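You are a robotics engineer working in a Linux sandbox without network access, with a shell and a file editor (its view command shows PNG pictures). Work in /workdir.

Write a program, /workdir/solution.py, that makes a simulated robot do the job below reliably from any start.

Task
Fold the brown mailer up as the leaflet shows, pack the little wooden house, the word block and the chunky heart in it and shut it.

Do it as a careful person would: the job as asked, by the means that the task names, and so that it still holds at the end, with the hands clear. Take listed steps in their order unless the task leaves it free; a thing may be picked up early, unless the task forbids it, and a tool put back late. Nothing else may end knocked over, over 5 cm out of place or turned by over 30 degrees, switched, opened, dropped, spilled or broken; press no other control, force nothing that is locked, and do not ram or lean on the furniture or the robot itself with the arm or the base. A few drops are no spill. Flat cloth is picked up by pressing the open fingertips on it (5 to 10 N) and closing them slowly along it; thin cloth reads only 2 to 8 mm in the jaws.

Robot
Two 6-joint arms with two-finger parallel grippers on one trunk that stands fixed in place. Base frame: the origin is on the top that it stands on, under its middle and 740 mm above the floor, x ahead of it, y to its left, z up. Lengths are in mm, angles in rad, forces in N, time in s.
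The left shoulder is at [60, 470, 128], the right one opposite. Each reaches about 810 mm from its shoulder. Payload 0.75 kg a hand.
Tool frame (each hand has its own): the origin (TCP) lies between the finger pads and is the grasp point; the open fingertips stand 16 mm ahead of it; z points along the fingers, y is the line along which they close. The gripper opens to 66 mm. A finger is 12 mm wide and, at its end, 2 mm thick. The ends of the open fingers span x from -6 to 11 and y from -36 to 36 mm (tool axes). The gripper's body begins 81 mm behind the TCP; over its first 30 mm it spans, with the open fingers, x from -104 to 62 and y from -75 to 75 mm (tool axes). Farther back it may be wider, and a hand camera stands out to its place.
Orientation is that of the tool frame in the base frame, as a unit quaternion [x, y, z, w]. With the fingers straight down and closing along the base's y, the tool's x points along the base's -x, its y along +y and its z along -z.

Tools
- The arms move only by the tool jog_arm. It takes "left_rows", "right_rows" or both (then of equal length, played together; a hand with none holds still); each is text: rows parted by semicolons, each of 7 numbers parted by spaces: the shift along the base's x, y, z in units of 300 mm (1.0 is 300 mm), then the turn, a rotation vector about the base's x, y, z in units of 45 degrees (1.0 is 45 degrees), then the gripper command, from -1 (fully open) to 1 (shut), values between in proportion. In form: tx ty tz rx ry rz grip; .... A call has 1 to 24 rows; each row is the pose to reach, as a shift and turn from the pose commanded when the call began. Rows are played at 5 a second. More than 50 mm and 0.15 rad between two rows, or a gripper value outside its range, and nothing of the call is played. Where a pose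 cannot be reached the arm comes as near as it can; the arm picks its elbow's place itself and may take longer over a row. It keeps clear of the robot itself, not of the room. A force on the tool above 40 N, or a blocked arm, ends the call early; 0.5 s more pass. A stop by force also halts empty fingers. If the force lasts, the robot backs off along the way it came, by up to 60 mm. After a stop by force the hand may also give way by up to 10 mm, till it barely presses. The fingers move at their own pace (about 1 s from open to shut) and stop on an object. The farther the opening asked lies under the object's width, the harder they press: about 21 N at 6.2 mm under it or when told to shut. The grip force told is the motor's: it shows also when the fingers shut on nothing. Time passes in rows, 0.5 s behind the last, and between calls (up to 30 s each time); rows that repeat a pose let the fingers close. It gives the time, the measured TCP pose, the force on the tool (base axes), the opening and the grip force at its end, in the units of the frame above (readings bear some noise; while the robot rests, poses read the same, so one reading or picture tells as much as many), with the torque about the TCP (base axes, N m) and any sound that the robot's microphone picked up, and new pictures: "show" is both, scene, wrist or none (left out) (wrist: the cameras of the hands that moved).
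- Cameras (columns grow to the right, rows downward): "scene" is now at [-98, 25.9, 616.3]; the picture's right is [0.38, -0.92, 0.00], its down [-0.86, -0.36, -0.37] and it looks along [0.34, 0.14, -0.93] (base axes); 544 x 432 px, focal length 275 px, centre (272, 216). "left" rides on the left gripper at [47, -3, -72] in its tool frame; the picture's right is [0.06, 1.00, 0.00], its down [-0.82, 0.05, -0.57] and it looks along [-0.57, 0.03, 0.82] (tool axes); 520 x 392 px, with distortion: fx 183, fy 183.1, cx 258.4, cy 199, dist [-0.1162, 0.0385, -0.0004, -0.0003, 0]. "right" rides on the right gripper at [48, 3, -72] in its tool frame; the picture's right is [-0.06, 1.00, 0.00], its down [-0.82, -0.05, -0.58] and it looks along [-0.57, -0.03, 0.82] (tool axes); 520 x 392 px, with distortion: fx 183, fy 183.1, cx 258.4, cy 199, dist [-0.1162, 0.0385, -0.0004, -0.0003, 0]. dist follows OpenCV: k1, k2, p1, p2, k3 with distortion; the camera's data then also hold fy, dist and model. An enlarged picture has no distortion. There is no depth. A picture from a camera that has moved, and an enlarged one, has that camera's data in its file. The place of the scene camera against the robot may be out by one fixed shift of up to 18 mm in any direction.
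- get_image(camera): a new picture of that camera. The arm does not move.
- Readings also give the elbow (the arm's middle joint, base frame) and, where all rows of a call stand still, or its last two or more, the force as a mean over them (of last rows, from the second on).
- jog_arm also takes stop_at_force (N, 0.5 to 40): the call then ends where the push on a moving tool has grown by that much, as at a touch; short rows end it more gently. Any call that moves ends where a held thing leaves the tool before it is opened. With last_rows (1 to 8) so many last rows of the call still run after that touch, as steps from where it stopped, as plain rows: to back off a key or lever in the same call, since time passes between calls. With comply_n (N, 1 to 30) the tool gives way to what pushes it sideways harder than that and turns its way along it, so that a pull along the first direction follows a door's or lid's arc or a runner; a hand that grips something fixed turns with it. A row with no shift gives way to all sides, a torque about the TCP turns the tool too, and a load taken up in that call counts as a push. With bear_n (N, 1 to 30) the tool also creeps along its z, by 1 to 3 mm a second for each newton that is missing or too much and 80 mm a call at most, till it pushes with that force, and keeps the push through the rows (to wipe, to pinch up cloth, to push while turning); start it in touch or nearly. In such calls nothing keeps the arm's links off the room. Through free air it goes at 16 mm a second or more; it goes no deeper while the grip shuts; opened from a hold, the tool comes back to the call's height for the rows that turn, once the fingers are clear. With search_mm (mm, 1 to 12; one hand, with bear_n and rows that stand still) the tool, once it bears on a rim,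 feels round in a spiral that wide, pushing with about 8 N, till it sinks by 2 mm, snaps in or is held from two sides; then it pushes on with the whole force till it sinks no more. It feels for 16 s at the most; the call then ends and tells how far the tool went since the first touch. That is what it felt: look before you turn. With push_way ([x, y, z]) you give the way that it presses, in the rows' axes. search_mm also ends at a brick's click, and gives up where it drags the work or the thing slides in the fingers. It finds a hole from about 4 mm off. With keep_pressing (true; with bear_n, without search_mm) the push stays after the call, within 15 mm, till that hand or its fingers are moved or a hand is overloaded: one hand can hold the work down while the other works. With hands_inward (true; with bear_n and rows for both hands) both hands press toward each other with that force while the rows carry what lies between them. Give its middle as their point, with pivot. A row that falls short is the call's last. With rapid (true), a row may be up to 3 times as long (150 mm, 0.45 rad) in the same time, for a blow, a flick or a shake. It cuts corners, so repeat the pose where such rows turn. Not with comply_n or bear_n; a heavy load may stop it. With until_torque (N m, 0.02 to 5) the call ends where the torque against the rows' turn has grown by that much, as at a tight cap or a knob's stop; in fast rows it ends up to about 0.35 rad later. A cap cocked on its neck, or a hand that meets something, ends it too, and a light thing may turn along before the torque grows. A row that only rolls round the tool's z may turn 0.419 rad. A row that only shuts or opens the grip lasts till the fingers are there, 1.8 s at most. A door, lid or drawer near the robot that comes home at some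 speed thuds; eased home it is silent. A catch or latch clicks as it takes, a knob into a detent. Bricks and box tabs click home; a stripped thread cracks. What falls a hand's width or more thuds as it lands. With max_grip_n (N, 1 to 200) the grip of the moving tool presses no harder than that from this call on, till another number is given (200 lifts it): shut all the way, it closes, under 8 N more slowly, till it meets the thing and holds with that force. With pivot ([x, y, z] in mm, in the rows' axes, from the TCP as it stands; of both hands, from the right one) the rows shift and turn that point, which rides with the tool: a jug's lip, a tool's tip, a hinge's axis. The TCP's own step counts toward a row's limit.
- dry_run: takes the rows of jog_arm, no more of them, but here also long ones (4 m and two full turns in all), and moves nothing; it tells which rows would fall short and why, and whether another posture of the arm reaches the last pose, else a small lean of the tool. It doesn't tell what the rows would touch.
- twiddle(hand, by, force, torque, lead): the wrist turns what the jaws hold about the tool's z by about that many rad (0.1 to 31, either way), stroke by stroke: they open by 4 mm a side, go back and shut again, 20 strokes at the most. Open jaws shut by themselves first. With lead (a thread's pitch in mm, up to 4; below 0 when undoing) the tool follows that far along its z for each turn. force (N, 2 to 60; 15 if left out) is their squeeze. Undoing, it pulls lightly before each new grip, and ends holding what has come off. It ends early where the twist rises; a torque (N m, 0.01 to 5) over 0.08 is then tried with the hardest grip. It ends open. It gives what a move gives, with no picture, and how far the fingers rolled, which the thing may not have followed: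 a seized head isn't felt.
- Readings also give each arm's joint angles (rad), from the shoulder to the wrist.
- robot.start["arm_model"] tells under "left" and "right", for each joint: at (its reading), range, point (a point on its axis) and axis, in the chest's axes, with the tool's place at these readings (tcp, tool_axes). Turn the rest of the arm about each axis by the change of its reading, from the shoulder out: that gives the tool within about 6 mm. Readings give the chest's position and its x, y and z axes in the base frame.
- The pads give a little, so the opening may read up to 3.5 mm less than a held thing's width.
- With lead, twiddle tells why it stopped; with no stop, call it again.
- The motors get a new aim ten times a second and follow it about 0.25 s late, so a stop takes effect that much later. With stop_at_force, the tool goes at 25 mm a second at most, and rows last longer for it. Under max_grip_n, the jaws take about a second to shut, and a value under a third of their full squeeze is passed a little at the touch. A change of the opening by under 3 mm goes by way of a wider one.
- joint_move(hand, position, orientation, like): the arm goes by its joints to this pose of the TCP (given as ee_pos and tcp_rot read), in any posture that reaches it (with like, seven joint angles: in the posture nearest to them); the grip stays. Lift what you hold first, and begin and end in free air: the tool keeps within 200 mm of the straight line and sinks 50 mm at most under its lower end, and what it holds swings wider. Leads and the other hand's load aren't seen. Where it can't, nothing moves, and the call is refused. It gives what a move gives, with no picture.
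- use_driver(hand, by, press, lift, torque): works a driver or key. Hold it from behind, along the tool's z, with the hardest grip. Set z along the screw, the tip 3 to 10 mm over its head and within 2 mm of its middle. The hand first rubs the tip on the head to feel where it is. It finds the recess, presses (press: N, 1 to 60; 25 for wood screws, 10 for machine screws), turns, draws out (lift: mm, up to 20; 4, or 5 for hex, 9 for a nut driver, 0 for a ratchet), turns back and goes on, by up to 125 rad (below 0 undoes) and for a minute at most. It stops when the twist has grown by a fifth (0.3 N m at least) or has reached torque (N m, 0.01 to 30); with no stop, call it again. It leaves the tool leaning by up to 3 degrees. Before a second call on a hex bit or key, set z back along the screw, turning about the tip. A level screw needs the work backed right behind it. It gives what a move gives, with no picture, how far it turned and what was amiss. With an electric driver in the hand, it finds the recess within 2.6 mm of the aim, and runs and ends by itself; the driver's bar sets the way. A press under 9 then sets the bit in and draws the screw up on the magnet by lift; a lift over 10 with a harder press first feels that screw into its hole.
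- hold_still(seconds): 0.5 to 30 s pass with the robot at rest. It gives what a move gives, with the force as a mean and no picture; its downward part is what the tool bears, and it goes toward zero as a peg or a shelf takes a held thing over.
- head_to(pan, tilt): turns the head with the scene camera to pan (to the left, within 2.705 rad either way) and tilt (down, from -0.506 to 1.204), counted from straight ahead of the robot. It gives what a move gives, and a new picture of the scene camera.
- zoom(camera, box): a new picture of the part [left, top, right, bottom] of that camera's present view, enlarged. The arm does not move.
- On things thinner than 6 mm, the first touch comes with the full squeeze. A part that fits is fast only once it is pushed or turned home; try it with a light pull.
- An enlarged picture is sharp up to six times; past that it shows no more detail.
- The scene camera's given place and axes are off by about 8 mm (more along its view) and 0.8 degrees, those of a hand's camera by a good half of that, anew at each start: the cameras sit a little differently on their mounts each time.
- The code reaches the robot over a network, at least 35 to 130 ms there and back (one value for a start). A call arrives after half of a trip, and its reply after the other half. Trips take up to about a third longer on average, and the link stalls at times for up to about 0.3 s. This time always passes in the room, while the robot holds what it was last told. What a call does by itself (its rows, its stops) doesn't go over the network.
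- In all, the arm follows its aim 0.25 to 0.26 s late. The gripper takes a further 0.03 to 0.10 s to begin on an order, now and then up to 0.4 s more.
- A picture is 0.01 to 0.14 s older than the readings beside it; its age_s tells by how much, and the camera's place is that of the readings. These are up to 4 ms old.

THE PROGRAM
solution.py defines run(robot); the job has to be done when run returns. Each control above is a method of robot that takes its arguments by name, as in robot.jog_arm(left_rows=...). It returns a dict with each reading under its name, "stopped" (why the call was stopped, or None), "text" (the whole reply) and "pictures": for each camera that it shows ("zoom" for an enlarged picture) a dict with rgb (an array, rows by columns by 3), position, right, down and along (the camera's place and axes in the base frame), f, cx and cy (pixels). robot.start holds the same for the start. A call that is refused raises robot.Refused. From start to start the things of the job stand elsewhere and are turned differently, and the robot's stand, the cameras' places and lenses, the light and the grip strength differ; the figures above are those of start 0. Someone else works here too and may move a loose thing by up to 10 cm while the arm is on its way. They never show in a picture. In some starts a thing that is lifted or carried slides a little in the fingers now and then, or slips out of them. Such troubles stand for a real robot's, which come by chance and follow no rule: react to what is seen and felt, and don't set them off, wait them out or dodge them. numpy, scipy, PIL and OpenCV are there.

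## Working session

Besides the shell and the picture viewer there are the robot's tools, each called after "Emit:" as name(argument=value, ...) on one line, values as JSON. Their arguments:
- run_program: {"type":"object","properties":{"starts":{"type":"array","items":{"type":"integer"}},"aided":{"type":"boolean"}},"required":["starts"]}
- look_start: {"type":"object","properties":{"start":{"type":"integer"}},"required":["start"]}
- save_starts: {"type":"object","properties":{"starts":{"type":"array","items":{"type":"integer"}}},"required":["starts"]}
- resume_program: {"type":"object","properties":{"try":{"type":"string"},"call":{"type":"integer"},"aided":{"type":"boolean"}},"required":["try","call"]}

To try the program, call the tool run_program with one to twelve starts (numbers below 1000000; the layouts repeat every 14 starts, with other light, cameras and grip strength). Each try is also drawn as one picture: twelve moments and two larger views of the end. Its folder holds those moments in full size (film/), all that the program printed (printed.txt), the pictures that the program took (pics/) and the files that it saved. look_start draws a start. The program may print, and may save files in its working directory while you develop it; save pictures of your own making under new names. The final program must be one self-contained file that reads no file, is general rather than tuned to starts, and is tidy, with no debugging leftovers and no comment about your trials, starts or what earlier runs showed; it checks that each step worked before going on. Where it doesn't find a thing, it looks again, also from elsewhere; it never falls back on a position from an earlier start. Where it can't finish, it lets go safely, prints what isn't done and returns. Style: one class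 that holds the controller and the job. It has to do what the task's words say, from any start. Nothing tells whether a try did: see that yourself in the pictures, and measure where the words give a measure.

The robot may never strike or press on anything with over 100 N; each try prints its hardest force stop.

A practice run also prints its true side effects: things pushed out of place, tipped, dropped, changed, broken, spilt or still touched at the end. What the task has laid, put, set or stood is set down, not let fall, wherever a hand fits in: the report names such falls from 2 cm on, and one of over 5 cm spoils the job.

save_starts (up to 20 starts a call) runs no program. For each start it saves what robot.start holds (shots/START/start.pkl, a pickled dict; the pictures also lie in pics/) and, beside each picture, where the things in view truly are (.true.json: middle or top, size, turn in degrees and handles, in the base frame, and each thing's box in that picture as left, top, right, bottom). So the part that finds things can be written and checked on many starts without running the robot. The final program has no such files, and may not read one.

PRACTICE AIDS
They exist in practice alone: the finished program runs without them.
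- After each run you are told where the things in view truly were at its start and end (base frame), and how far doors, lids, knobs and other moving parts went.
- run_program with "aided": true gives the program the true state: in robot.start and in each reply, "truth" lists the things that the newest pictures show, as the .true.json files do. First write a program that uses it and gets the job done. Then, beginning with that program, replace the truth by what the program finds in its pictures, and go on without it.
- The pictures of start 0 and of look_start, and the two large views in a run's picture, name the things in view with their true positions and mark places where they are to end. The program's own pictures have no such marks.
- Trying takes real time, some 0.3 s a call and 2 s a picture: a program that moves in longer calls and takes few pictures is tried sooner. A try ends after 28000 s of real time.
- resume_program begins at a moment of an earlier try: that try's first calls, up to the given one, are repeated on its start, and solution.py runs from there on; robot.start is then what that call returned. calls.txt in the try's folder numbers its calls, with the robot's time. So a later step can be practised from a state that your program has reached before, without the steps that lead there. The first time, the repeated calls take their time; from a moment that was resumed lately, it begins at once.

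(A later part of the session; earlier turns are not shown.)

```bash
cd /workdir
cat src/p2c.py; sed -n 1,270p src/p3.py
```

```text
    # The table and the things on it

    def survey(self, camera):
        """Finds the tray and the floor beyond the table. The leaflet stands behind the flat blank."""
        grain = 4
        rgb, points = self.from_above(camera, (150, 0), 560, grain)
        flat = apply(np.linalg.inv(self.place), points)
        beside = np.min([outside(panel['figure'], flat) for panel in PANELS.values()], 0)
        lit = (rgb.sum(2) > 120) & (beside > 8)
        colour = np.log(cv2.GaussianBlur(rgb, (3, 3), 0) + 5)
        colour -= np.median(colour[lit & (beside < 40)], 0)
        figures = []
        for mix, least, area in (((-0.6, 1, -0.4), 0.07, 12000), ((1, 0, -1), 0.2, 40000)):
            mask = cv2.morphologyEx((lit & (colour @ mix > least)).astype(np.uint8), cv2.MORPH_OPEN, np.ones((3, 3)))
            _, labels, stats, _ = cv2.connectedComponentsWithStats(mask)
            large = np.flatnonzero(stats[1:, cv2.CC_STAT_AREA] * grain ** 2 > area) + 1
            figures.append(points[np.isin(labels, large)][:, :2])
        green, floor = figures
        if not len(green):
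            raise Failed('the tray was not found')
        self.tray_middle = vec(*green.mean(0), TRAY_FLOOR + THING_HEIGHT)
        self.tray = convex(cv2.boxPoints(cv2.minAreaRect(np.float32(green))))
        self.void = convex(floor if len(floor) else [(2000, 0), (2100, 0), (2100, 100)])
        self.leaflet = np.linalg.inv(self.place @ rigid((0, 270, 0)))

    def leaflet_gap(self, points):
        """How far points are from the leaflet, which leans back."""
        x, y, z = apply(self.leaflet, points).T
        return np.max([0.5 * z - 0.86 * y, np.abs(x) - 250, z - 280], 0)

    def ground(self, point):
        """The height of what a thing rests on at this point."""
        if outside(PANELS['floor']['figure'], apply(np.linalg.inv(self.place), point)) < 0:
            return CARD
        return TRAY_FLOOR if outside(self.tray, point) < 0 else 0

    def in_sight(self, camera, points):
        """Which points of a level grid the mailer does not hide from a camera."""
        eye, origin, seen = camera['position'], points[0, 0], np.ones(points.shape[:2], np.float32)
        for name, frame in self.frames().items():
            corners = apply(frame, np.insert(PANELS[name]['outline'], 2, 0, 1))
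            if corners[:, 2].max() > origin[2]:
                heights = np.clip(corners[:, 2:], origin[2], eye[2] - 20)
                shadow = eye[:2] + (corners[:, :2] - eye[:2]) * (eye[2] - origin[2]) / (eye[2] - heights)
                cv2.fillPoly(seen, [((shadow - origin[:2]) / (points[1, 0, 0] - origin[0]))[:, ::-1].astype(np.int32)], 0)
        return seen

    def match_thing(self, camera, name, middle, reach, grain, yaws):
        """How well a thing's shape, with the sides that face the camera, fits a picture at best, and the pose of its top there."""
        thing, half = THINGS[name], round(50 / grain)
        rgb, points = self.from_above(camera, middle, reach + half * grain, grain, middle[2])
        image = np.maximum(np.log(rgb + 20) @ thing['colour'], 0).astype(np.float32)
        image = cv2.morphologyEx(image, cv2.MORPH_CLOSE, np.ones((2 * round(2 / grain) + 1,) * 2))
        image -= image.mean()
        seen = self.in_sight(camera, points)
        ring = cv2.getStructuringElement(cv2.MORPH_ELLIPSE, (2 * round(6 / grain) + 1,) * 2)
        sight = camera['position'] - middle
        foot = sight[:2] * THING_HEIGHT / (sight[2] + THING_HEIGHT)
        layers = [(thing['outline'], foot * depth, thing['sides']) for depth in (1, 0.7, 0.35)]
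        layers += [(thing['outline'], 0, 1), *((mark, 0, 0) for mark in thing['marks'])]
        best = (-1, None)
        for yaw in yaws:
            shape = np.zeros((2 * half + 1,) * 2, np.uint8)
            for outline, shift, value in layers:
                corners = ((outline @ rigid(rotvec=UP * yaw)[:2, :2].T + shift) / grain + half)[:, ::-1]
                cv2.fillPoly(shape, [(corners * 16).round().astype(np.int32)], 255 * value, cv2.LINE_AA, 4)
            near = cv2.dilate((shape > 0).astype(np.float32), ring)
            near, shape = near / near.sum(), shape / np.float32(255)
            share, a, aa, b, bb, ab = (cv2.matchTemplate(seen * image ** i, near * shape ** k, cv2.TM_CCORR) + 1e-6
                                       for i, k in ((0, 0), (1, 0), (2, 0), (0, 1), (0, 2), (1, 1)))
            spread = np.abs((aa - a * a / share + 0.05 ** 2) * (bb - b * b / share)) + 1e-6
            _, score, _, (column, row) = cv2.minMaxLoc((ab - a * b / share) * np.sqrt(np.clip(share * 1.25, 0, 1) / spread))
            if score > best[0]:
                best = (score, rigid(points[row + half, column + half], UP * yaw))
        return best

    def locate(self, shot, name, middle, reach, held=False):
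        """How well a picture shows a thing within reach of a point, and the pose of its top."""
        camera = self.corrected(shot)
        _, pose = self.match_thing(camera, name, middle, reach, 2, np.radians(np.arange(0, 360, 10)))
        if not held:
            pose[2, 3] = self.ground(pose[:3, 3]) + THING_HEIGHT
        return self.match_thing(camera, name, pose[:3, 3], 6, 0.6, heading(pose) + np.radians(np.arange(-10, 11, 2)))

    # Moves that the folds are made of

    def side_of(self, hand):
        """The side of the mailer that faces this hand's arm."""
        return HANDS[hand] if self.place[1, 0] > 0 else -HANDS[hand]

    def hands_from_tray(self):
        """The hand on the tray's side, and the other one."""
        return sorted(HANDS, key=lambda hand: -HANDS[hand] * self.tray_middle[1])

    @staticmethod
    def other(hand):
        return next(h for h in HANDS if h != hand)

    def gaps(self, hand, poses, angles=None, beside=None, opening=None):
        """For each pose, the least gap between the hand's body and all that it might strike.

        The other hand is where it was sent, or on the path given as beside. With an opening, the fingers count too.
        """
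        boxes = list(HAND_BOXES)
        for near, far, wide, thick in ((0, 25, 8, 6), (25, 50, 15, 14), (50, 97, 24, 28)) if opening is not None else ():
            boxes += [((-wide, wide), sorted((way * opening / 2, way * (opening / 2 + thick))), (-far, -near)) for way in SIDES]
        middles, halves = np.mean(boxes, 2), np.diff(boxes)[..., 0] / 2
        corners = (middles[:, None] + halves[:, None] * list(itertools.product(SIDES, repeat=3))).reshape(-1, 3)
        body = np.concatenate([apply(pose, corners) for pose in poses])
        gaps = [body[:, 2], self.leaflet_gap(body), np.maximum(outside(self.tray, body), body[:, 2] - TRAY_TOP)]
        for name, frame in self.frames(angles).items():
            local = apply(np.linalg.inv(frame), body)
            gaps.append(np.hypot(np.maximum(outside(PANELS[name]['figure'], local), 0), local[:, 2] - CARD / 2) - CARD / 2)
        gaps = np.min(gaps, 0).reshape(len(poses), -1).min(1)
        others = [apply(pose, HAND_RIM) for pose in beside or [self.goal(self.other(hand))]]
        points = np.vstack([self.folded(CARD_PANEL, CARD_POINT, angles), *others])
        for i, pose in enumerate(poses):
            local = apply(np.linalg.inv(pose), points)
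            beyond = np.abs(local[np.abs(local - (-20, 0, -110)).max(1) < 160, None] - middles) - halves
            signed = np.linalg.norm(np.maximum(beyond, 0), axis=2) + np.minimum(beyond.max(2), 0)
            gaps[i] = min(gaps[i], signed.min(initial=50) - CARD / 2)
        return gaps

    def clearance(self, hand, path, angles=None, beside=None):
        """The least gap along a path. A list of angles tells the mailer's shape at each pose."""
        if isinstance(angles, list):
            return min(self.clearance(hand, [pose], shape, beside) for pose, shape in zip(path, angles))
        poses = [pose for ends in zip(path, path[1:]) for pose in steps_between(*ends, 1 + int(distance(*ends) / 12))]
        return self.gaps(hand, path[:1] + poses, angles, beside).min()

    def easiest(self, hand, *paths, angles=None, beside=None, either_finger=True, until=None):
        """The first of the paths that is easy and clear enough, with either finger in the lead.

        A hand that takes the mailer along has to clear it only until then, for so many poses.
        """
        options = [[pose @ turn(UP, half) for pose in path] for path in paths for half in (0, np.pi)[:1 + either_finger]]
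        costs = []
        for option in options:
            gap = self.clearance(hand, option[:until], angles, beside)
            cost = max(1 - gap / 25, 1 - gap / 8 if gap < 0 else 0)
            costs.append(max(cost, self.posture(hand, option)[0]) if cost < min(costs, default=2) else cost)
            if len(costs) % 2 == 0 and min(costs) < 0.6:
                break
        best = int(np.argmin(costs))
        self.hardest = max(self.hardest, costs[best])
        if costs[best] > 1.8:
            raise Failed(f'the {hand} hand cannot reach its work')
        return options[best]

    def route(self, hand, near):
        """Between joint angles at the work and the parking place: those at which to turn from straight to swinging."""
        side, start = self.side_of(hand), self.forward(hand, near)[0]
        shifts = [UP * max(10, 130 - start[2, 3]), UP * 20 - start[:3, 2] * 110, *(self.way(side * x, y, z) for x, y, z in (
            (40, -40, 100), (110, 0, 90), (130, -50, 60), (130, 60, 70), (190, 0, 60), (60, -70, 130), (0, 0, 190)))]
        choices = []
        for shift in shifts:
            straight = [shifted(start, shift * t) for t in np.linspace(0, 1, 9)]
            q = near
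            for pose in straight:
                q = self.inverse(hand, pose, q)
            poses = straight + [self.forward(hand, joints)[0] for joints in np.linspace(q, self.relay(hand, q), 24)]
            leeway = [max(0, 30 - 0.5 * np.linalg.norm(pose[:3, 3] - start[:3, 3])) for pose in poses]
            gap = (self.gaps(hand, poses, opening=self.opening[hand]) + leeway).min()
            choices.append((max(self.strain(hand, straight, near) ** 2, 1 - gap / 40), q))
            if choices[-1][0] < 0.5:
                break
        return min(choices, key=lambda choice: choice[0])[1]

    def arrive(self, hand, path, opening):
        """Brings a hand from free air to the start of a path."""
        self.opening[hand] = opening
        self.busy.append(hand)
        try:
            self.swing_to(hand, self.route(hand, self.posture(hand, path)[1]))
            self.move(hand, path[0])
            self.settle(hand)
        finally:
            self.trail[hand] = []
        self.trail[hand].append((path[0], opening))

    def leave(self, hand):
        """Takes a hand from its work and parks it."""
        q = self.route(hand, self.wanted[hand] + self.offset[hand])
        self.trail[hand] = []
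        self.move(hand, self.forward(hand, q)[0], free=False)
        self.park(hand)

    def retrace(self, hand):
        """Takes a hand back the way that it came, and parks it."""
        trail, self.trail[hand] = self.trail[hand], []
        if trail:
            reached = np.argmin([distance(pose, self.goal(hand)) for pose, _ in trail])
            poses, openings = zip(*trail[max(reached - 1, 0)::-1])
            self.move(hand, list(poses), step=12, free=False, openings=openings)
        self.leave(hand)

    def press(self, hand, force, gap, sideways=0):
        """Lowers a hand across a small gap and has it bear on what is beneath."""
        self.move(hand, shifted(self.goal(hand), -UP * (gap + 2)), step=3, free=False, push=-UP * 2)
        self.bear({hand: sideways - UP * force})

    def bear(self, pushes):
        """Makes hands that are in touch push with these forces."""
        aims = {}
        for hand, push in pushes.items():
            q = self.joints(hand)
            self.slack[hand] = np.clip(self.forward(hand, q)[1][:3].T @ push / JOINT_STIFFNESS / 0.004, -1, 1)
            aims[hand] = np.linspace(self.command(hand), self.command(hand, self.allow_for(hand, q, 0, push)), 4)[1:]
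        self.follow(aims)

    def dwell(self, seconds=8):
        """Gives a crease the time to take its set."""
        self.reply = self.robot.hold_still(seconds=seconds)

    def lean(self, side, yaw, pitch):
        """A way for the fingers to point: from one side of the mailer, or round from its back by yaw, and down."""
        yaw, pitch = np.radians([yaw, pitch])
        return self.way(-side * math.cos(yaw) * math.cos(pitch), -math.sin(yaw) * math.cos(pitch), -math.sin(pitch))

    def leaning(self, point, side, yaw, pitch, roll):
        """The pose of a hand that leans so. Its fingers close along a level line, turned by roll."""
        way = self.lean(side, yaw, pitch)
        return tool(point, way, np.cross(UP, way)) @ turn(UP, side * math.radians(roll))

    def hold_down(self, hand, x, y, yaws=(5,), pitches=(58, 66, 75), force=13, **clear_of):
        """Presses the card on the table with the shut fingertips."""
        ways = [self.lean(self.side_of(hand), yaw, pitch) for yaw in yaws for pitch in pitches]
        paths = [[tool(self.at(x, y, z), way, closing) for z in (CARD + 8, 0)] for way in ways for closing in (UP, np.cross(UP, way))]
        self.arrive(hand, self.easiest(hand, *paths, **clear_of), 0)
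        self.press(hand, force, 8)

    @staticmethod
    def lower_finger(points, pointing, openings):
        """The poses that lead the lower finger's end through these points."""
        upward = unit(UP - pointing * pointing[2])
        return [tool(point + upward * opening / 2, pointing, upward)
                for point, opening in zip(points, np.broadcast_to(openings, len(points)))]

    def overbend(self, hand, name, angle):
        """Pushes on until the finger has truly got to where it was sent, and keeps the wall there."""
        inward, target = self.frames({name: angle})[name][:3, 2], self.goal(hand)
        for _ in range(6):
            short = between(self.pose(hand), target)[:3] @ inward
            if short < 1 or np.linalg.norm(self.force(hand)) > 28:
                break
            self.move(hand, shifted(self.goal(hand), inward * min(short, 7)), step=2, free=False)
        self.dwell()

    def overbend_angle(self, name, usual):
        """How far a wall is to be pushed: farther, if the usual angle has left it short of upright."""
        return usual + (3 if 70 < self.highest[name] < 85 else 0)

    def front_ways(self, hand):
        """Ways for the fingers to point at the front wall from outside."""
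        return [self.lean(self.side_of(hand), yaw, pitch) for yaw in (-90, -65, -45) for pitch in (50, 58, 66)]

    def scoop_front(self, hand, push=11, opening=36):
        """Creases the flat front wall: a fingertip on the table bears on its cut edge and lifts it by friction."""
        helper, inward = self.other(hand), self.way(0, 1, 0)
        along = max(self.side_of(hand) * vec(22, 45, -22, -45), key=lambda x: min(3, outside(self.void, self.at(x, -117, 0))))
        arc = [(0, 64, -7), (0, 64, 2), *((a, 57.2, 0) for a in range(0, 41, 8))]
        points = [self.on_panel(FRONT_WALL, angle, reach, along, off) for angle, reach, off in arc]
        path = self.easiest(hand, *(self.lower_finger(points, way, opening) for way in self.front_ways(hand)))
        self.hold_down(helper, along / 2, -12, yaws=(5, 20), beside=path)
        crease = self.on_panel(FRONT_WALL, 0, 0, along) + path[0][:3, 3] - points[0]
        self.arrive(hand, path, opening)
        self.move(hand, path[1], step=3, free=False, push=-UP * 3)
        self.move(hand, shifted(path[2], UP * (self.pose(hand)[2, 3] - path[2][2, 3])), step=3, free=False, push=inward * 2 - UP * 4)
        self.bear({hand: inward * push - UP * 2, helper: -inward * push / 2 - UP * 13})
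        path = [shifted(pose, self.goal(hand)[:3, 3] - path[2][:3, 3]) for pose in path]
        self.move(hand, path[3:], step=3, free=False, push=lambda pose: push * unit(crease - pose[:3, 3]))
        self.dwell(2)
        self.move(hand, shifted(self.goal(hand), UP * 10 - inward * 30), step=8, free=False)
        self.leave(hand)
        self.leave(helper)
        self.angles[FRONT_WALL] = 15

    def bend_front(self, hand):
        """Gets a finger under the creased front wall, pushes it right over and lets it come back."""
        side, helper, angle = self.side_of(hand), self.other(hand), self.overbend_angle(FRONT_WALL, 147)
        now = self.angles[FRONT_WALL] if self.angles[FRONT_WALL] > 60 else 10
        places = [(now, 66, 7), (now, 50, 5), *((a, 46, 0) for a in np.linspace(max(now, 40), angle, 8)),
                  *((a, 44, 0) for a in (130, 110, 90, 78)), (78, 50, 20)]
        points = [np.maximum(self.on_panel(FRONT_WALL, a, reach, side * 25, off), (-np.inf, -np.inf, 2.5)) for a, reach, off in places]
        openings = [36] * 4 + [20] * 11
        path = self.easiest(hand, *(self.lower_finger(points, way, openings) for way in self.front_ways(hand)))
        self.hold_down(helper, 0, 26, yaws=(5, 20), beside=path)
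        self.arrive(hand, path, openings[0])
        self.move(hand, path[1:10], step=7, free=False, openings=openings[1:10])
        self.overbend(hand, FRONT_WALL, angle)
        self.move(hand, path[10:], step=12, free=False)
        self.leave(hand)
        self.leave(helper)
        self.angles[FRONT_WALL] = 88

    def pinch_poses(self, side, x, lean, angle=93):
        """The hand above the front wall, with the wall between its fingers, and with the wall set to an angle."""
        lean, now = math.radians(lean), self.angles[FRONT_WALL]
        pointing = vec(-side * math.sin(lean), math.cos(lean), 0)
        return [self.frames({FRONT_WALL: a})[FRONT_WALL] @ tool(vec(x, -52.5 - reach, CARD / 2), pointing, UP)
                for a, reach in ((now, 70), (now, 28), (angle, 28))]

    def take_hold(self, hand, path):
        self.arrive(hand, path, 40)
        self.move(hand, path[1], step=12)
        self.pinch[hand] = (36, 45)
        self.grip(hand, 0)

    def carrying(self, pose, places):
        """The poses of a hand that holds the mailer as it goes through these places."""
        return [place @ np.linalg.inv(self.place) @ pose for place in places]

    def let_go(self, hand):
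        """Opens a pinch as wide, and draws the hand back as far, as was noted when it closed."""
        opening, length = self.pinch.pop(hand)
        self.grip(hand, opening)
        self.trail[hand] = [(self.goal(hand) @ rigid((0, 0, -length)), opening)]
        self.retrace(hand)

    def mast_gap(self, place):
        """How far from the mast the panels are that stand, or that are the next to rise."""
        rim = self.folded(EDGE_PANEL, EDGE_POINT, {FRONT_WALL: max(self.angles[FRONT_WALL], 20)}, place)
        return np.linalg.norm(rim[rim[:, 2] > 8, :2], axis=1).min() - MAST_RADIUS

    def good_place(self, wish, passing=False):
        """The place nearest to a wished x, y and yaw at which the mailer has room to be worked on, or to pass."""
        rim = self.folded(EDGE_PANEL, EDGE_POINT, place=np.eye(4))
        support = [(0, 70, 0), *np.insert(PANELS['floor']['outline'], 2, 0, 1) * (0.5 if passing else 1)]
        bases = [model['point'][0, :2] for model in self.model.values()]

        def place(x):
            return rigid((x[0], x[1], 0), UP * math.radians(x[2]))

        def costs(x):
            points = apply(place(x), rim)
            room = vec(outside(self.void, apply(place(x), support)).min() - 5,
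                       outside(self.tray, points[rim[:, 2] < 30]).min() - (18 if passing else 33),
                       self.leaflet_gap(points).min() - 5, cdist(points[:, :2], bases).min() - 115,
                       np.linalg.norm(apply(place(x), (0, -52, 0))) - 130, self.mast_gap(place(x)) - 25)
            return np.r_[(x - wish) / (20, 30, 0.1 if passing else 10), np.minimum(room, 0) / 3]

        return place(least_squares(costs, wish).x)

    def usual_place(self):
        return vec(215, -20 * np.sign(self.tray_middle[1]), -90)

    def drag_blank(self, hand, place):
        """Presses both open fingertips on the flat mailer and draws it to a place."""
        ways = [(self.way(x * lean, y * lean, -1), self.way(y, x, 0)) for lean in (0, 0.4, -0.4) for x, y in ((1, 0), (0, 1))]
        grasps = [[tool(self.at(0, 20, z), way, closing) for z in (CARD + 8, CARD)] for way, closing in ways]
        path = self.easiest(hand, *(grasp + self.carrying(grasp[1], [place]) for grasp in grasps))
        self.arrive(hand, path, JAW)
        self.press(hand, 10, 8)
```

```bash
cd /workdir && sed -n 271,520p src/p3.py
```

```text
        self.move(hand, self.carrying(self.goal(hand), [place]), step=4, free=False, push=-UP * 10)
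        self.place = place
        self.move(hand, shifted(self.goal(hand), UP * 20), free=False)
        self.leave(hand)

    def move_mailer(self, hand, place):
        """Draws the mailer by a wall to a place. In a wide turn the lid swings away from the tray."""
        side, now, way = self.side_of(hand), heading(self.place), np.sign(self.tray_middle[1])
        change = way * ((way * (heading(place) - now) + 1.2) % (2 * np.pi) - 1.2)
        courses = [[place]]
        if abs(change) > 1.2:
            places = [self.good_place(np.r_[self.usual_place()[:2], math.degrees(now + change * t)], True) for t in np.arange(12) / 12]
            courses = [places + [place], places[:8]][:1 + (abs(change) > 2.4)]
        grasps = [self.pinch_poses(side, x, lean) for x, lean in ((0, 0), (0, 20), (side * 45, 10))]
        if self.locked(side):
            grasps.append([tool(self.at(side * 84, -8, z), self.lean(side, -90, 65), self.way(1, 0, 0)) for z in (75, 35, 35)])
        path = self.easiest(hand, *(grasp + self.carrying(grasp[2], course) for course in courses for grasp in grasps), until=3)
        self.take_hold(hand, path)
        try:
            self.move(hand, [shifted(pose, UP * 2) for pose in path[2:]] + path[-1:], step=10)
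        finally:
            place = self.goal(hand) @ np.linalg.inv(path[2]) @ self.place
            self.place = rigid((*place[:2, 3], 0), UP * heading(place))
        self.let_go(hand)

    def tilted(self, side, angle, fulcrum):
        """The mailer's place with one side raised."""
        return self.place @ turn(vec(0, -side, 0), math.radians(angle), vec(-side * fulcrum, 0, 0))

    def raise_back(self, hand):
        """Gets a finger under the back wall and swings it up. While it lies flat, the other hand tilts the mailer for that."""
        side, helper, now = self.side_of(hand), self.other(hand), self.angles[BACK_WALL]
        pointing, flat = self.lean(side, 0, 28), now < 25
        entry = [(0, 165, -14), (0, 74, -10)] if flat else [(now, 165, 10), (now, 74, 6)]
        path = []
        for angle, along, off in entry + [(a, 74, 0) for a in np.linspace(15 if flat else now, 110, 8)]:
            inward = self.frames({BACK_WALL: angle})[BACK_WALL][:3, 2]
            inward = unit(inward - pointing * (pointing @ inward))
            path.append(tool(self.on_panel(BACK_WALL, angle, 48, side * along, off) + inward * JAW / 2, pointing, inward))
        path = self.easiest(hand, path)
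        if flat:
            grasps = [self.pinch_poses(-side, side * 20, lean) for lean in (25, 10)]
            grasp = self.easiest(helper, *(g + self.carrying(g[2], [self.tilted(side, 13, 130)]) for g in grasps))
            self.take_hold(helper, grasp)
            self.move(helper, grasp[2:], step=6)
        self.arrive(hand, path, JAW)
        self.move(hand, path[1], step=10)
        if flat:
            self.move(helper, grasp[2], step=6)
            self.let_go(helper)
        self.hold_down(helper, 0, 4, yaws=(-90, -100, -70), pitches=(70, 74), force=17, angles={BACK_WALL: 94}, beside=path)
        self.move(hand, path[2:], step=8, free=False)
        self.dwell()
        self.move(hand, path[:4:-1] + [shifted(path[5], self.way(side * 100, 0, 30))], step=10, free=False)
        self.leave(hand)
        self.angles[BACK_WALL] = 54
        self.leave(helper)

    def bend_back(self, hand):
        """Pushes the back wall right over, while the other hand holds a side flap, clear of the lid."""
        side, helper, now = self.side_of(hand), self.other(hand), self.angles[BACK_WALL]
        angle = self.overbend_angle(BACK_WALL, 142)
        paths = []
        for yaw in (50, 42, 30):
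            arc = [tool(self.on_panel(BACK_WALL, a, 45, -side * 52), self.lean(side, yaw, np.interp(a, (70, 130), (27, 55))), UP)
                   for a in np.linspace(max(now, 55), angle, 9)]
            paths.append([shifted(arc[0], self.way(*shift)) for shift in ((side * 170, 90, 5), (0, 90, 5))] + arc)
        path = self.easiest(hand, *paths, angles={BACK_WALL: 135})
        self.hold_down(helper, -side * 134, -22, yaws=(0, -15), pitches=(46, 52, 58), force=20, angles={BACK_WALL: 120})
        self.arrive(hand, path, 0)
        self.move(hand, path[1])
        self.move(hand, path[2:], step=7, free=False)
        self.overbend(hand, BACK_WALL, angle)
        self.move(hand, path[:2:-1], step=12, free=False)
        self.move(hand, path[1::-1], free=False)
        self.leave(hand)
        self.leave(helper)
        self.angles[BACK_WALL] = 88

    def ear_point(self, name, angle, reach, height, off):
        """A point by an ear's outer face, with its wall all but upright."""
        wall = PANELS[name]['parent']
        point = PANELS[name]['crease'] + vec(name[1] * reach, wall[1] * (52.5 + height), -CARD / 2 - off)
        return apply(self.frames({wall: 88, name: angle})[name], point)

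    def hold_back(self, hand, angle, force=4):
        """Pinches the lid from the side, across its wing, and sets the back wall upright with it."""
        name, side = ('wall', BACK), self.side_of(hand)
        frame = self.frames()['lid']
        upright = self.frames({name: angle})['lid'] @ np.linalg.inv(frame)
        grasps = []
        for reach, x, pitch in ((20, 68, 15), (30, 72, 28)):
            pointing = frame[:3, :3] @ vec(-side * math.cos(math.radians(pitch)), -math.sin(math.radians(pitch)), 0)
            pose = tool(self.on_panel('lid', self.angles['lid'], reach, side * x, -CARD / 2), pointing, frame[:3, 2])
            grasps.append([shifted(pose, -pointing * 70), pose, upright @ pose])
        grasp = self.easiest(hand, *grasps, angles={('wing', side): 90})
        self.arrive(hand, grasp, 50)
        self.move(hand, grasp[1])
        self.pinch[hand] = (60, 75)
        self.move(hand, shifted(grasp[1], frame[:3, 2] * 2), step=3, openings=[0])
        self.grip(hand, 0)
        self.move(hand, grasp[2], step=4, free=False, push=-UP * force)
        self.angles[name] = angle

    def fold_back_ear(self, hand, angle=143):
        """Sweeps an ear inward with the shut fingertips, low down, so that its wall stays as it is."""
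        side, helper = self.side_of(hand), self.other(hand)
        name = ('ear', side, BACK)
        now = self.angles[name]
        self.hold_back(helper, 89)
        arc = [(now, 22), *((a, 3) for a in np.linspace(now, angle, 10))]
        courses = (((17, -11, -55), (50, 40, 52), (-2, -20, -46)), ((11, -5, -50), (51, 41, 47), (2, -19, -37)),
                   ((6, -15, -45), (41, 60, 54), (77, 84, 90)), ((13, -37, -71), (38, 40, 61), (84, 144, 107)))
        paths = [[self.leaning(self.ear_point(name, a, 40, 18, off), side, *(np.interp(a, (10, 70, 140), part) for part in course))
                  for a, off in arc] for course in courses]
        path = self.easiest(hand, *paths, angles={name: 90})
        path = [shifted(path[0], self.way(side * 50, 0, 0))] + path
        self.arrive(hand, path, 0)
        self.move(hand, path[1])
        self.move(hand, path[2:], step=6, free=False)
        self.dwell()
        self.move(hand, path[:6:-1] + [shifted(path[7], self.way(side * 35, -10, 10))], step=10, free=False)
        self.leave(hand)
        self.let_go(helper)
        self.angles[name] = 85

    def hold_front(self, hand, x, angle, beside=None):
        """Pinches the front wall, sets it upright and presses it on the table."""
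        grasp = self.easiest(hand, *(self.pinch_poses(self.side_of(hand), x, lean, angle) for lean in (30, 20, 40, 10)), beside=beside)
        self.take_hold(hand, grasp)
        self.move(hand, grasp[2], free=False)
        self.press(hand, 8, 0)
        self.angles[FRONT_WALL] = angle

    def fold_front_ear(self, hand, angle=143):
        """Sweeps an ear inward with the shut fingertips while the other hand holds its wall."""
        side, helper = self.side_of(hand), self.other(hand)
        name = ('ear', side, FRONT)
        now = self.angles[name]
        self.hold_front(helper, -side * 30, 88)
        arc = [(now, 20), *((a, 5) for a in np.linspace(now, angle, 10))]
        points = [self.ear_point(name, a, 38, 30, off) for a, off in arc]
        ways = [self.lean(side, yaw, pitch) for yaw, pitch in ((0, 85), (-40, 82), (0, 75))]
        path = self.easiest(hand, *([tool(p, way, self.way(*closing)) for p in points] for way in ways for closing in ((1, 0, 0), (0, 1, 0))),
                            angles={name: 90})
        self.arrive(hand, path, 0)
        self.move(hand, path[1:], step=6, free=False)
        self.dwell()
        self.move(hand, path[:5:-1] + [shifted(path[6], self.way(side * 30, 0, 10))], step=10, free=False)
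        self.leave(hand)
        self.let_go(helper)
        self.angles[name] = 85

    def flap_point(self, side, outer, roll, reach, along, off=0):
        """A point on the face of the inner wall that began underneath, with the side flap rolled up so far."""
        name = ('inner', side)
        frame = self.frames({('outer', side): outer, ('top', side): roll / 2, name: roll / 2})[name]
        return apply(frame, PANELS[name]['crease'] + vec(side * reach, along, -CARD / 2 - off))

    def raise_side(self, hand):
        """One hand tilts the mailer, the other gets a finger under a side flap and curls it up."""
        side, helper = self.side_of(hand), self.other(hand)
        stages = ((22, 12), (35, 22), (50, 35), (65, 47), (80, 62), (90, 76), (90, 90))
        paths = []
        for yaw in (0, 20, 35, 50, -20):
            under = self.at(side * 190, 10, 16)
            points = [under + self.way(side * 40, 0, 0), under, *(self.flap_point(side, *stage, 34, -10) for stage in stages)]
            ways = [self.lean(side, *angles) for angles in np.linspace((yaw, 38), (-12, 55), 9)]
            paths.append([self.lower_finger([point], way, 45)[0] for point, way in zip(points, ways)])
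        path = self.easiest(hand, *paths)
        tilted = self.tilted(side, 7.5, 92 if self.angles['outer', -side] > 45 else 130)
        grasps = [self.pinch_poses(-side, -side * x, lean, 91) for x, lean in ((30, 30), (30, 20), (30, 10), (15, 8), (40, -8))]
        grasp = self.easiest(helper, *(g + self.carrying(g[2], [tilted]) for g in grasps))
        self.take_hold(helper, grasp)
        self.move(helper, grasp[2:], step=6)
        self.arrive(hand, path, 45)
        self.move(hand, path[1], step=10)
        self.move(helper, grasp[2], step=6)
        self.press(helper, 10, 0)
        self.move(hand, path[2:], step=8, free=False)
        self.dwell()
        self.move(hand, path[:3:-1] + [shifted(path[4], self.way(side * 25, 0, 0))], step=10, free=False)
        self.angles.update(flap(side, 54, 50))
        self.leave(hand)
        self.let_go(helper)

    def lock_side(self, hand):
        """One finger rolls the inner wall over and down, the other holds the outer wall up, and they pinch the two."""
        side, helper = self.side_of(hand), self.other(hand)
        outer, roll = self.angles['outer', side], self.angles['top', side] + self.angles['inner', side]
        pairs = []
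        for angle, bend, off in ((outer, roll, 15), (outer, roll, 0), ((outer + 90) / 2, (roll + 70) / 2, 0)):
            upper = self.flap_point(side, angle, bend, 38, 0, off)
            pairs.append((upper + self.way(side * 39, 0, -36), upper))
        for bend, reach in ((70, 38), (90, 38), (110, 40), (125, 43), (140, 46), (156, 47), (180, 43)):
            upper = self.flap_point(side, 90, bend, reach, 0)
            pairs.append((self.at(side * 93, 0, min(42, upper[2])), upper))
        openings = [np.linalg.norm(upper - lower) for lower, upper in pairs]
        poses = [tool((lower + upper) / 2, np.cross(upper - lower, self.way(0, side, 0)), upper - lower) for lower, upper in pairs]
        paths = [[shifted(pose, self.way(0, along, 0), pose[:3, 1] * lean * np.sign(pose[:3, 0] @ self.way(0, 1, 0)))
                  for pose, lean in zip(poses, np.radians(np.interp(range(10), (3, 7), leans)))]
                 for along, leans in ((-10, (38, 10)), (-10, (50, 10)), (-10, (25, 10)), (4, (50, 35)), (4, (0, 35)))]
        path = self.easiest(hand, *paths, angles={**flap(side, 90, 180), BACK_WALL: 90})
        if self.angles[BACK_WALL] < min(86, self.angles[FRONT_WALL]):
            self.hold_back(helper, 91)
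        else:
            self.hold_front(helper, -side * 45, 90, beside=path)
        self.arrive(hand, path, openings[0])
        self.move(hand, path[1:4], step=4, free=False, openings=openings[1:4])
        self.work(hand, path[4:9], openings[4:9])
        self.pinch[hand] = (26, 60)
        for rise in (0, 3, 5):
            self.work(hand, [shifted(path[9], UP * rise)], [17])
            self.squeeze(hand, 5)
            if self.width(hand) < 10.5:
                break
        self.bear({hand: np.zeros(3)})
        self.squeeze(hand, 9.5)
        self.squeeze(hand, 14)
        self.grip(hand, 26)
        self.angles.update(flap(side, 90, 180))
        self.let_go(helper)
        self.let_go(hand)

    def squeeze(self, hand, opening, start=None):
        """Moves the fingers slowly."""
        with contextlib.suppress(Failed):
            self.follow({hand: [self.command(hand, opening=width) for width in np.linspace(start or self.opening[hand], opening, 20)]})

    def seat_side(self, hand, force=20):
        """Presses the top of a side wall with the back of a finger, to drive its tabs home."""
        side = self.side_of(hand)
        paths = [[tool(self.at(side * 77, -8, 68), self.lean(side, yaw, pitch), UP)] for yaw, pitch in ((-30, 48), (0, 48), (20, 48), (-45, 48))]
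        path = self.easiest(hand, *paths)
        self.arrive(hand, path, 0)
        self.press(hand, 8, 9)
        self.dwell(1)
        self.bear({hand: -UP * force})
        self.dwell(4)
        self.release_side(hand)

    def work(self, hand, path, openings):
        """Moves the hand and its fingers slowly, with a pause at each pose."""
        for pose, opening in zip(path, openings):
            self.move(hand, pose, step=4, free=False, openings=[opening])
```

```bash
cd /workdir && cat src/p4.py src/p5.py
```

```text
    # The lid

    def crease_tuck(self, hand, angle=111):
        """Pinches a corner of the tuck flap and turns it over, with the lid held upright by it."""
        side, helper = self.side_of(hand), self.other(hand)
        lid, now = self.angles['lid'], self.angles['tuck']
        paths = []
        for slant, lean in ((50, 0), (62, 0), (50, -15), (62, -15), (40, -20)):
            pointing = -vec(side * math.sin(math.radians(slant)), math.cos(math.radians(slant)), 0)
            grasp = tool(vec(side * 47, 235, CARD / 2), pointing, UP)
            poses = [self.frames({'lid': a, 'tuck': b})['tuck'] @ grasp for a, b in np.linspace((lid, now), (lean, angle), 9)]
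            paths.append([poses[0] @ rigid((0, 0, -50))] + poses)
        self.hold_side(helper)
        path = self.easiest(hand, *paths)
        self.take_hold(hand, path)
        self.move(hand, path[2:], step=6, free=False)
        self.dwell()
        self.move(hand, path[-2:5:-1], step=6, free=False)
        self.angles['tuck'] = 62
        self.let_go(hand)
        self.release_side(helper)

    def fold_wing(self, hand, angle=155):
        """One finger sweeps a wing round, the other backs the lid."""
        side, helper = self.side_of(hand), self.other(hand)
        name, frame = ('wing', side), self.frames()['lid']
        now, inward = self.angles[name], frame[:3, 2]
        arc = [(now, 34, 24), *((a, np.interp(a, (20, 70), (34, 37)), 1) for a in np.linspace(now, angle, 12))]
        tips = [self.on_panel(name, a, reach, 163, off) for a, reach, off in arc]
        openings = [max(0, (tip - frame[:3, 3]) @ inward + np.interp(a, (100, 130), (5, 0))) for tip, (a, _, _) in zip(tips, arc)]
        ways = [frame[:3, :3] @ vec(-side * math.cos(pitch), -math.sin(pitch), 0) for pitch in np.radians((15, 28, 40))]
        path = self.easiest(hand, *([tool(tip - inward * opening / 2, way, inward) for tip, opening in zip(tips, openings)]
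                                    for way in ways), angles={name: 90})
        self.hold_side(helper)
        self.arrive(hand, path, openings[0])
        self.work(hand, path[1:], openings[1:])
        self.dwell()
        back = [i for i, (a, _, _) in enumerate(arc) if a > 75][-2::-1]
        self.work(hand, [path[i] for i in back], [openings[i] for i in back])
        self.move(hand, shifted(self.goal(hand), self.way(side * 25, 0, 0)), free=False)
        self.angles[name] = 92
        self.leave(hand)
        self.release_side(helper)

    @staticmethod
    def touching(point, inward, way, closing):
        """The pose in which the nearest corner of the shut fingertips meets a face at this point."""
        pose = tool(point, way, closing)
        return shifted(pose, -inward * (np.abs(inward @ pose[:3, :2]) @ (5, 2)))

    def hold_side(self, hand, along=15, force=24, beside=None):
        """Presses on the top of a side wall, clear of the lid."""
        side = self.side_of(hand)
        paths = [[tool(self.at(side * 86, along, 68), self.lean(side, yaw, 40), UP)] for yaw in (20, 0, -20, -35)]
        self.arrive(hand, self.easiest(hand, *paths, beside=beside), 0)
        self.press(hand, force, 8, self.way(-side * force / 8, 0, 0))

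    def release_side(self, hand):
        self.bear({hand: np.zeros(3)})
        self.move(hand, shifted(self.goal(hand), self.way(self.side_of(hand) * 15, 0, 20)), free=False)
        self.leave(hand)

    def press_lid(self, hand):
        """A fingertip presses the lid home, with its flaps already inside."""
        side, now = self.side_of(hand), self.angles['lid']
        stages = [(now, 22), *((a, 0) for a in np.linspace(now, 181 - self.angles[BACK_WALL], 3))]
        frames = [self.frames({'lid': lid})['lid'] @ rigid((-side * 30, 192, -off)) for lid, off in stages]
        paths = [[self.touching(frame[:3, 3], frame[:3, 2], way, np.cross(frame[:3, 2], way) if across else frame[:3, 2]) for frame in frames]
                 for way in (self.lean(side, 0, 62), self.lean(side, 10, 70), self.lean(side, -10, 50)) for across in (True, False)]
        path = self.easiest(hand, *paths, angles=[{'lid': lid} for lid, _ in stages])
        self.arrive(hand, path, 0)
        self.move(hand, path[1:], step=4, free=False)
        self.bear({hand: -UP * 8})
        self.dwell()
        self.move(hand, shifted(self.goal(hand), UP * 30), free=False)
        self.angles.update({'lid': 180 - self.angles[BACK_WALL], 'tuck': 90})
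        self.leave(hand)

    def tuck_in(self, hand):
        """One finger brings the lid down, while the other turns the tuck flap in behind the front wall."""
        side, helper, slant = self.side_of(hand), self.other(hand), self.angles[BACK_WALL] - 90
        lid, tuck = self.angles['lid'] + slant, self.angles['tuck']
        stages = [*((a, tuck, 32, 44) for a in np.linspace(lid, max(lid, 34), 4)), (38, 85, 34, 45), (42, 100, 35, 45),
                  (47, 113, 35, 45), (54, 114, 35, 45), (61, 112, 35, 45), (68, 108, 30, 45), (74, 102, 21, 45), (80, 92, 11, 45)]
        shapes = [{'lid': lid - slant, 'tuck': tuck} for lid, tuck, _, _ in stages]
        pairs = [(apply(frames['tuck'], (-side * 35, 210.8 + ahead, 0)), apply(frames['lid'], (-side * 35, 210.8 - behind, 0)))
                 for frames, (_, _, ahead, behind) in zip(map(self.frames, shapes), stages)]
        openings = [min(JAW, np.linalg.norm(front - rear)) for front, rear in pairs]
        paths = []
        for leans in ((40, 20), (50, 35), (30, 5), (55, 50)):
            path = []
            for (front, rear), lean in zip(pairs, np.radians(np.linspace(*leans, len(pairs)))):
                way = unit(np.cross(self.way(1, 0, 0), front - rear)) * math.cos(lean) - self.way(side, 0, 0) * math.sin(lean)
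                path.append(tool((front + rear) / 2 - way * 5 * math.tan(lean), way, front - rear))
            paths.append([path[0] @ rigid((0, 0, -40))] + path)
        self.hold_side(helper, 10)
        path = self.easiest(hand, *paths, angles=shapes[:1] + shapes)
        self.arrive(hand, path, JAW)
        for pose, opening in zip(path[1:], openings):
            self.move(hand, pose, step=4, openings=[opening])
            self.settle(hand, 2)
        self.move(hand, shifted(self.goal(hand), UP * 30), free=False, openings=[JAW])
        self.angles.update({'lid': 80, 'tuck': 97})
        self.leave(hand)
        self.release_side(helper)

    # Packing

    def searches(self):
        """Pictures in which to search for the things, each with a point to search round and how far."""
        middle = self.at(0, 0, CARD + THING_HEIGHT)
        for point, reach in ((middle, 80), (self.tray_middle, 150), (middle, 200), (vec(150, 0, 18), 450)):
            yield self.scene_shot(point, reach + 25), point, reach
        for hand in self.hands_from_tray():
            for point in (middle, vec(120, HANDS[hand] * 230, 18), vec(280, HANDS[hand] * 230, 18)):
                yield self.overview(hand, point), point, 200

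    def find_things(self):
        """The poses of the things' tops."""
        best = {name: (0, None) for name in THINGS}
        for count, (shot, point, reach) in enumerate(self.searches()):
            for name, found in best.items():
                if found[0] < 0.75:
                    best[name] = max(found, self.locate(shot, name, point, reach), key=lambda choice: choice[0])
            missing = [name for name, (score, _) in best.items() if score < (LIKENESS if count else 0.75)]
            if not missing:
                return {name: pose for name, (_, pose) in best.items()}
        raise Failed(f'the {missing[0]} was not found')

    def footprint(self, name, pose):
        """A thing's outline in the mailer's frame."""
        return apply(np.linalg.inv(self.place) @ pose, np.insert(THINGS[name]['outline'], 2, 0, 1))[:, :2]

    @staticmethod
    def free_slot(name, others):
        """The place near a thing's own in which it has most room."""
        outline = THINGS[name]['outline']
        x, y = outline.max(0)
        slots = np.array(list(itertools.product(np.arange(x - 67, 67.1 - x), np.arange(y - 35, 42.1 - y))))
        points = np.array(list(itertools.product(np.linspace(-x, x, 7), np.linspace(-y, y, 7)))) + slots[:, None]
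        room = np.min([np.full(len(slots), 9), *(outside(convex(other), points).min(1) for other in others)], 0)
        return slots[np.argmin(np.linalg.norm(slots - THINGS[name]['slot'], axis=1) - 3 * room)]

    def packing_paths(self, hand, name, pose, slot):
        """Ways for the hand to go above a thing, on to it and with it to its slot. Also the thing's pose in the hand."""
        side, pitch = self.side_of(hand), math.radians(np.interp(slot[1], (-13, 13), (13, 25.5)))
        grip = tool(vec(0, 0, -9), vec(0, math.sin(pitch), -math.cos(pitch)), vec(1, 0, 0))
        roll = math.radians(np.interp(abs(slot[0]) + THINGS[name]['outline'][:, 0].max(), (54, 66), (0, 12)))
        x, y, _ = apply(np.linalg.inv(self.place), pose[:3, 3])
        height = 50 if side * x > 150 else 85
        inside = [self.place @ rigid((side * 150, slot[1], z)) for z in (height, 85)]
        inside += [self.place @ rigid((*slot, z), (0, -np.sign(slot[0]) * roll, 0)) for z in (85, CARD + THING_HEIGHT)]
        paths = []
        for spot, half in itertools.product(((max(abs(x), 250), y), (300, -40), (220, -90)), (0, np.pi)):
            start, spot = pose @ turn(UP, half), self.at(side * spot[0], spot[1], height)
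            change = (heading(self.place) - heading(start) + np.pi) % (2 * np.pi) - np.pi
            for way in [change] + [change - math.copysign(2 * np.pi, change)] * (abs(change) > 2.2):
                carry = [shifted(start, UP * (height - start[2, 3]))]
                carry += [rigid(spot, UP * (heading(start) + way * t)) for t in np.linspace(0, 1, 5)]
                for above in (start @ tool(UP * 65, -UP, vec(1, 0, 0)), start @ grip @ rigid((0, 0, -80))):
                    paths.append([above] + [place @ grip for place in (start, *carry, *inside)])
        return paths, np.linalg.inv(grip)

    def pack(self, name, pose, slot):
        """Takes a thing from where it lies and sets it down in the mailer."""
        hand = min(HANDS, key=lambda h: np.linalg.norm(pose[:3, 3] - self.model[h]['point'][0]))
        size = 2 * THINGS[name]['outline'][:, 0].max()
        for _ in range(4):
            paths, held = self.packing_paths(hand, name, pose, slot)
            path = self.easiest(hand, *paths, either_finger=False)
            if hand in self.busy and np.abs(self.posture(hand, path)[1] - self.wanted[hand]).max() < 0.8:
                self.move(hand, path[0])
            else:
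                if hand in self.busy:
                    self.leave(hand)
                self.arrive(hand, path, size + 14)
            before, (score, pose) = pose, self.locate(self.hand_shot(hand), name, pose[:3, 3], 110)
            if score < LIKENESS - 0.07:
                raise Failed(f'the {name} is gone from where it lay')
            if np.linalg.norm(pose[:3, 3] - before[:3, 3]) < 8 and abs(between(before, pose)[5]) < 0.3:
                break
        path[1:3] = [pose @ np.linalg.inv(before) @ step for step in path[1:3]]
        self.move(hand, path[1] @ rigid((0, 0, -22)))
        self.settle(hand)
        self.move(hand, path[1], step=6)
        self.pinch[hand] = (size + 10, 65)
        self.grip(hand, 0)
        self.check_grip(hand, name)
        try:
            self.set_down(hand, name, path[2:], held)
        except Failed:
            if self.width(hand) > size - 7:
                passed = np.argmin([distance(self.pose(hand), step) for step in path[2:-1]])
                self.move(hand, path[2 + passed:0:-1], free=False)
            raise
        self.squeeze(hand, size + 5, size - 3)
        del self.pinch[hand]
        self.leave_mailer(hand)

    def leave_mailer(self, hand):
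        """Lifts a hand out of the mailer and away from the lid, and parks it."""
        self.trail[hand] = []
        above = shifted(self.goal(hand), UP * (78 - self.goal(hand)[2, 3]))
        self.move(hand, [above, shifted(above, self.way(0, -25, 15))], step=8, free=False)
        self.leave(hand)

    def check_grip(self, hand, name):
        if not -7 < self.width(hand) - 2 * THINGS[name]['outline'][:, 0].max() < 5:
            raise Failed(f'the {name} does not sit between the fingers')

    def set_down(self, hand, name, path, held):
        """Carries a thing to the mailer's side, sees how it sits in the fingers and where the mailer is, and lowers it in."""
        self.move(hand, path[:-2])
        self.check_grip(hand, name)
        place = self.place
        self.look()
        if self.apart(place, self.place) > 30:
            raise Failed('the mailer has been moved')
        shot = self.hand_shot(hand)
        expected = self.pose(hand) @ held
        score, seen = self.locate(shot, name, expected[:3, 3], 16, held=True)
        slid = self.way(0, 1, 0) * (self.way(0, 1, 0) @ (seen - expected)[:3, 3]) * (score > LIKENESS - 0.15)
        *_, side, above, down = (shifted(self.place @ np.linalg.inv(place) @ pose, -slid) for pose in path)
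        self.move(hand, [side, above])
        self.settle(hand)
        self.check_grip(hand, name)
        self.move(hand, shifted(down, UP * 18), step=8)
        self.settle(hand)
        self.move(hand, shifted(down, -UP * 1.5), step=3, free=False, push=-UP * 2)

    def slide(self, name, pose, slot):
        """Presses the shut fingertips on a thing in the mailer and draws it to its slot, while the other hand holds the mailer."""
        x, y, _ = apply(np.linalg.inv(self.place), pose[:3, 3])
        hand = max(HANDS, key=lambda h: -self.side_of(h) * x)
        helper, top = self.other(hand), CARD + THING_HEIGHT
        points = [(x, y, 80), (x, y, top + 8), (*slot, top)]
        ways = [self.way(np.interp(x, (-60, -45, 45, 60), (-0.2, 0, 0, 0.2)), lean, -1) for lean in (0.3, 0.45, 0.15)]
        path = self.easiest(hand, *([tool(self.at(*point), way, self.way(1, 0, 0)) for point in points] for way in ways))
        with contextlib.suppress(Failed):
            self.hold_side(helper, 10, 12, beside=path)
        self.arrive(hand, path, 0)
        self.move(hand, path[1], step=10)
        self.settle(hand)
        self.press(hand, 4, 8)
        self.move(hand, shifted(path[2], UP * (self.goal(hand) - path[2])[2, 3]), step=4, free=False, push=-UP * 4)
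        self.leave_mailer(hand)
        if helper in self.busy:
            self.release_side(helper)

    def lies_well(self, name, outlines):
        """Whether a thing is clear of the flaps that are to come in, and of the room that the others still need."""
        low, high = outlines[name].min(0), outlines[name].max(0)
        own = THINGS[name]['slot'][0] + THINGS[name]['outline'][:, 0].max() * vec(-1, 1)
        at_home = low[0] > own[0] - 8 and high[0] < own[1] + 8
        return max(-low[0], high[0]) < 74.5 and low[1] > -42 and (at_home or len(outlines) == len(THINGS))

    def pack_things(self):
        """Packs until every thing is seen to lie well in the mailer."""
        while True:
            self.look()
            poses = self.find_things()
            outlines = {name: self.footprint(name, pose) for name, pose in poses.items() if self.ground(pose[:3, 3]) == CARD}
            tasks = [(self.slide, name) for name in outlines if not self.lies_well(name, outlines) and self.tries['slide', name] < 3]
            tasks += [(self.pack, name) for name in THINGS if name not in outlines]
            if not tasks:
                return
            step, name = tasks[0]
            if self.tries[step.__name__, name] == 6:
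                raise Failed(f'the {name} could not be packed')
            self.tries[step.__name__, name] += 1
            self.attempt(step, name, poses[name], self.free_slot(name, [outlines[other] for other in outlines if other != name]))
```

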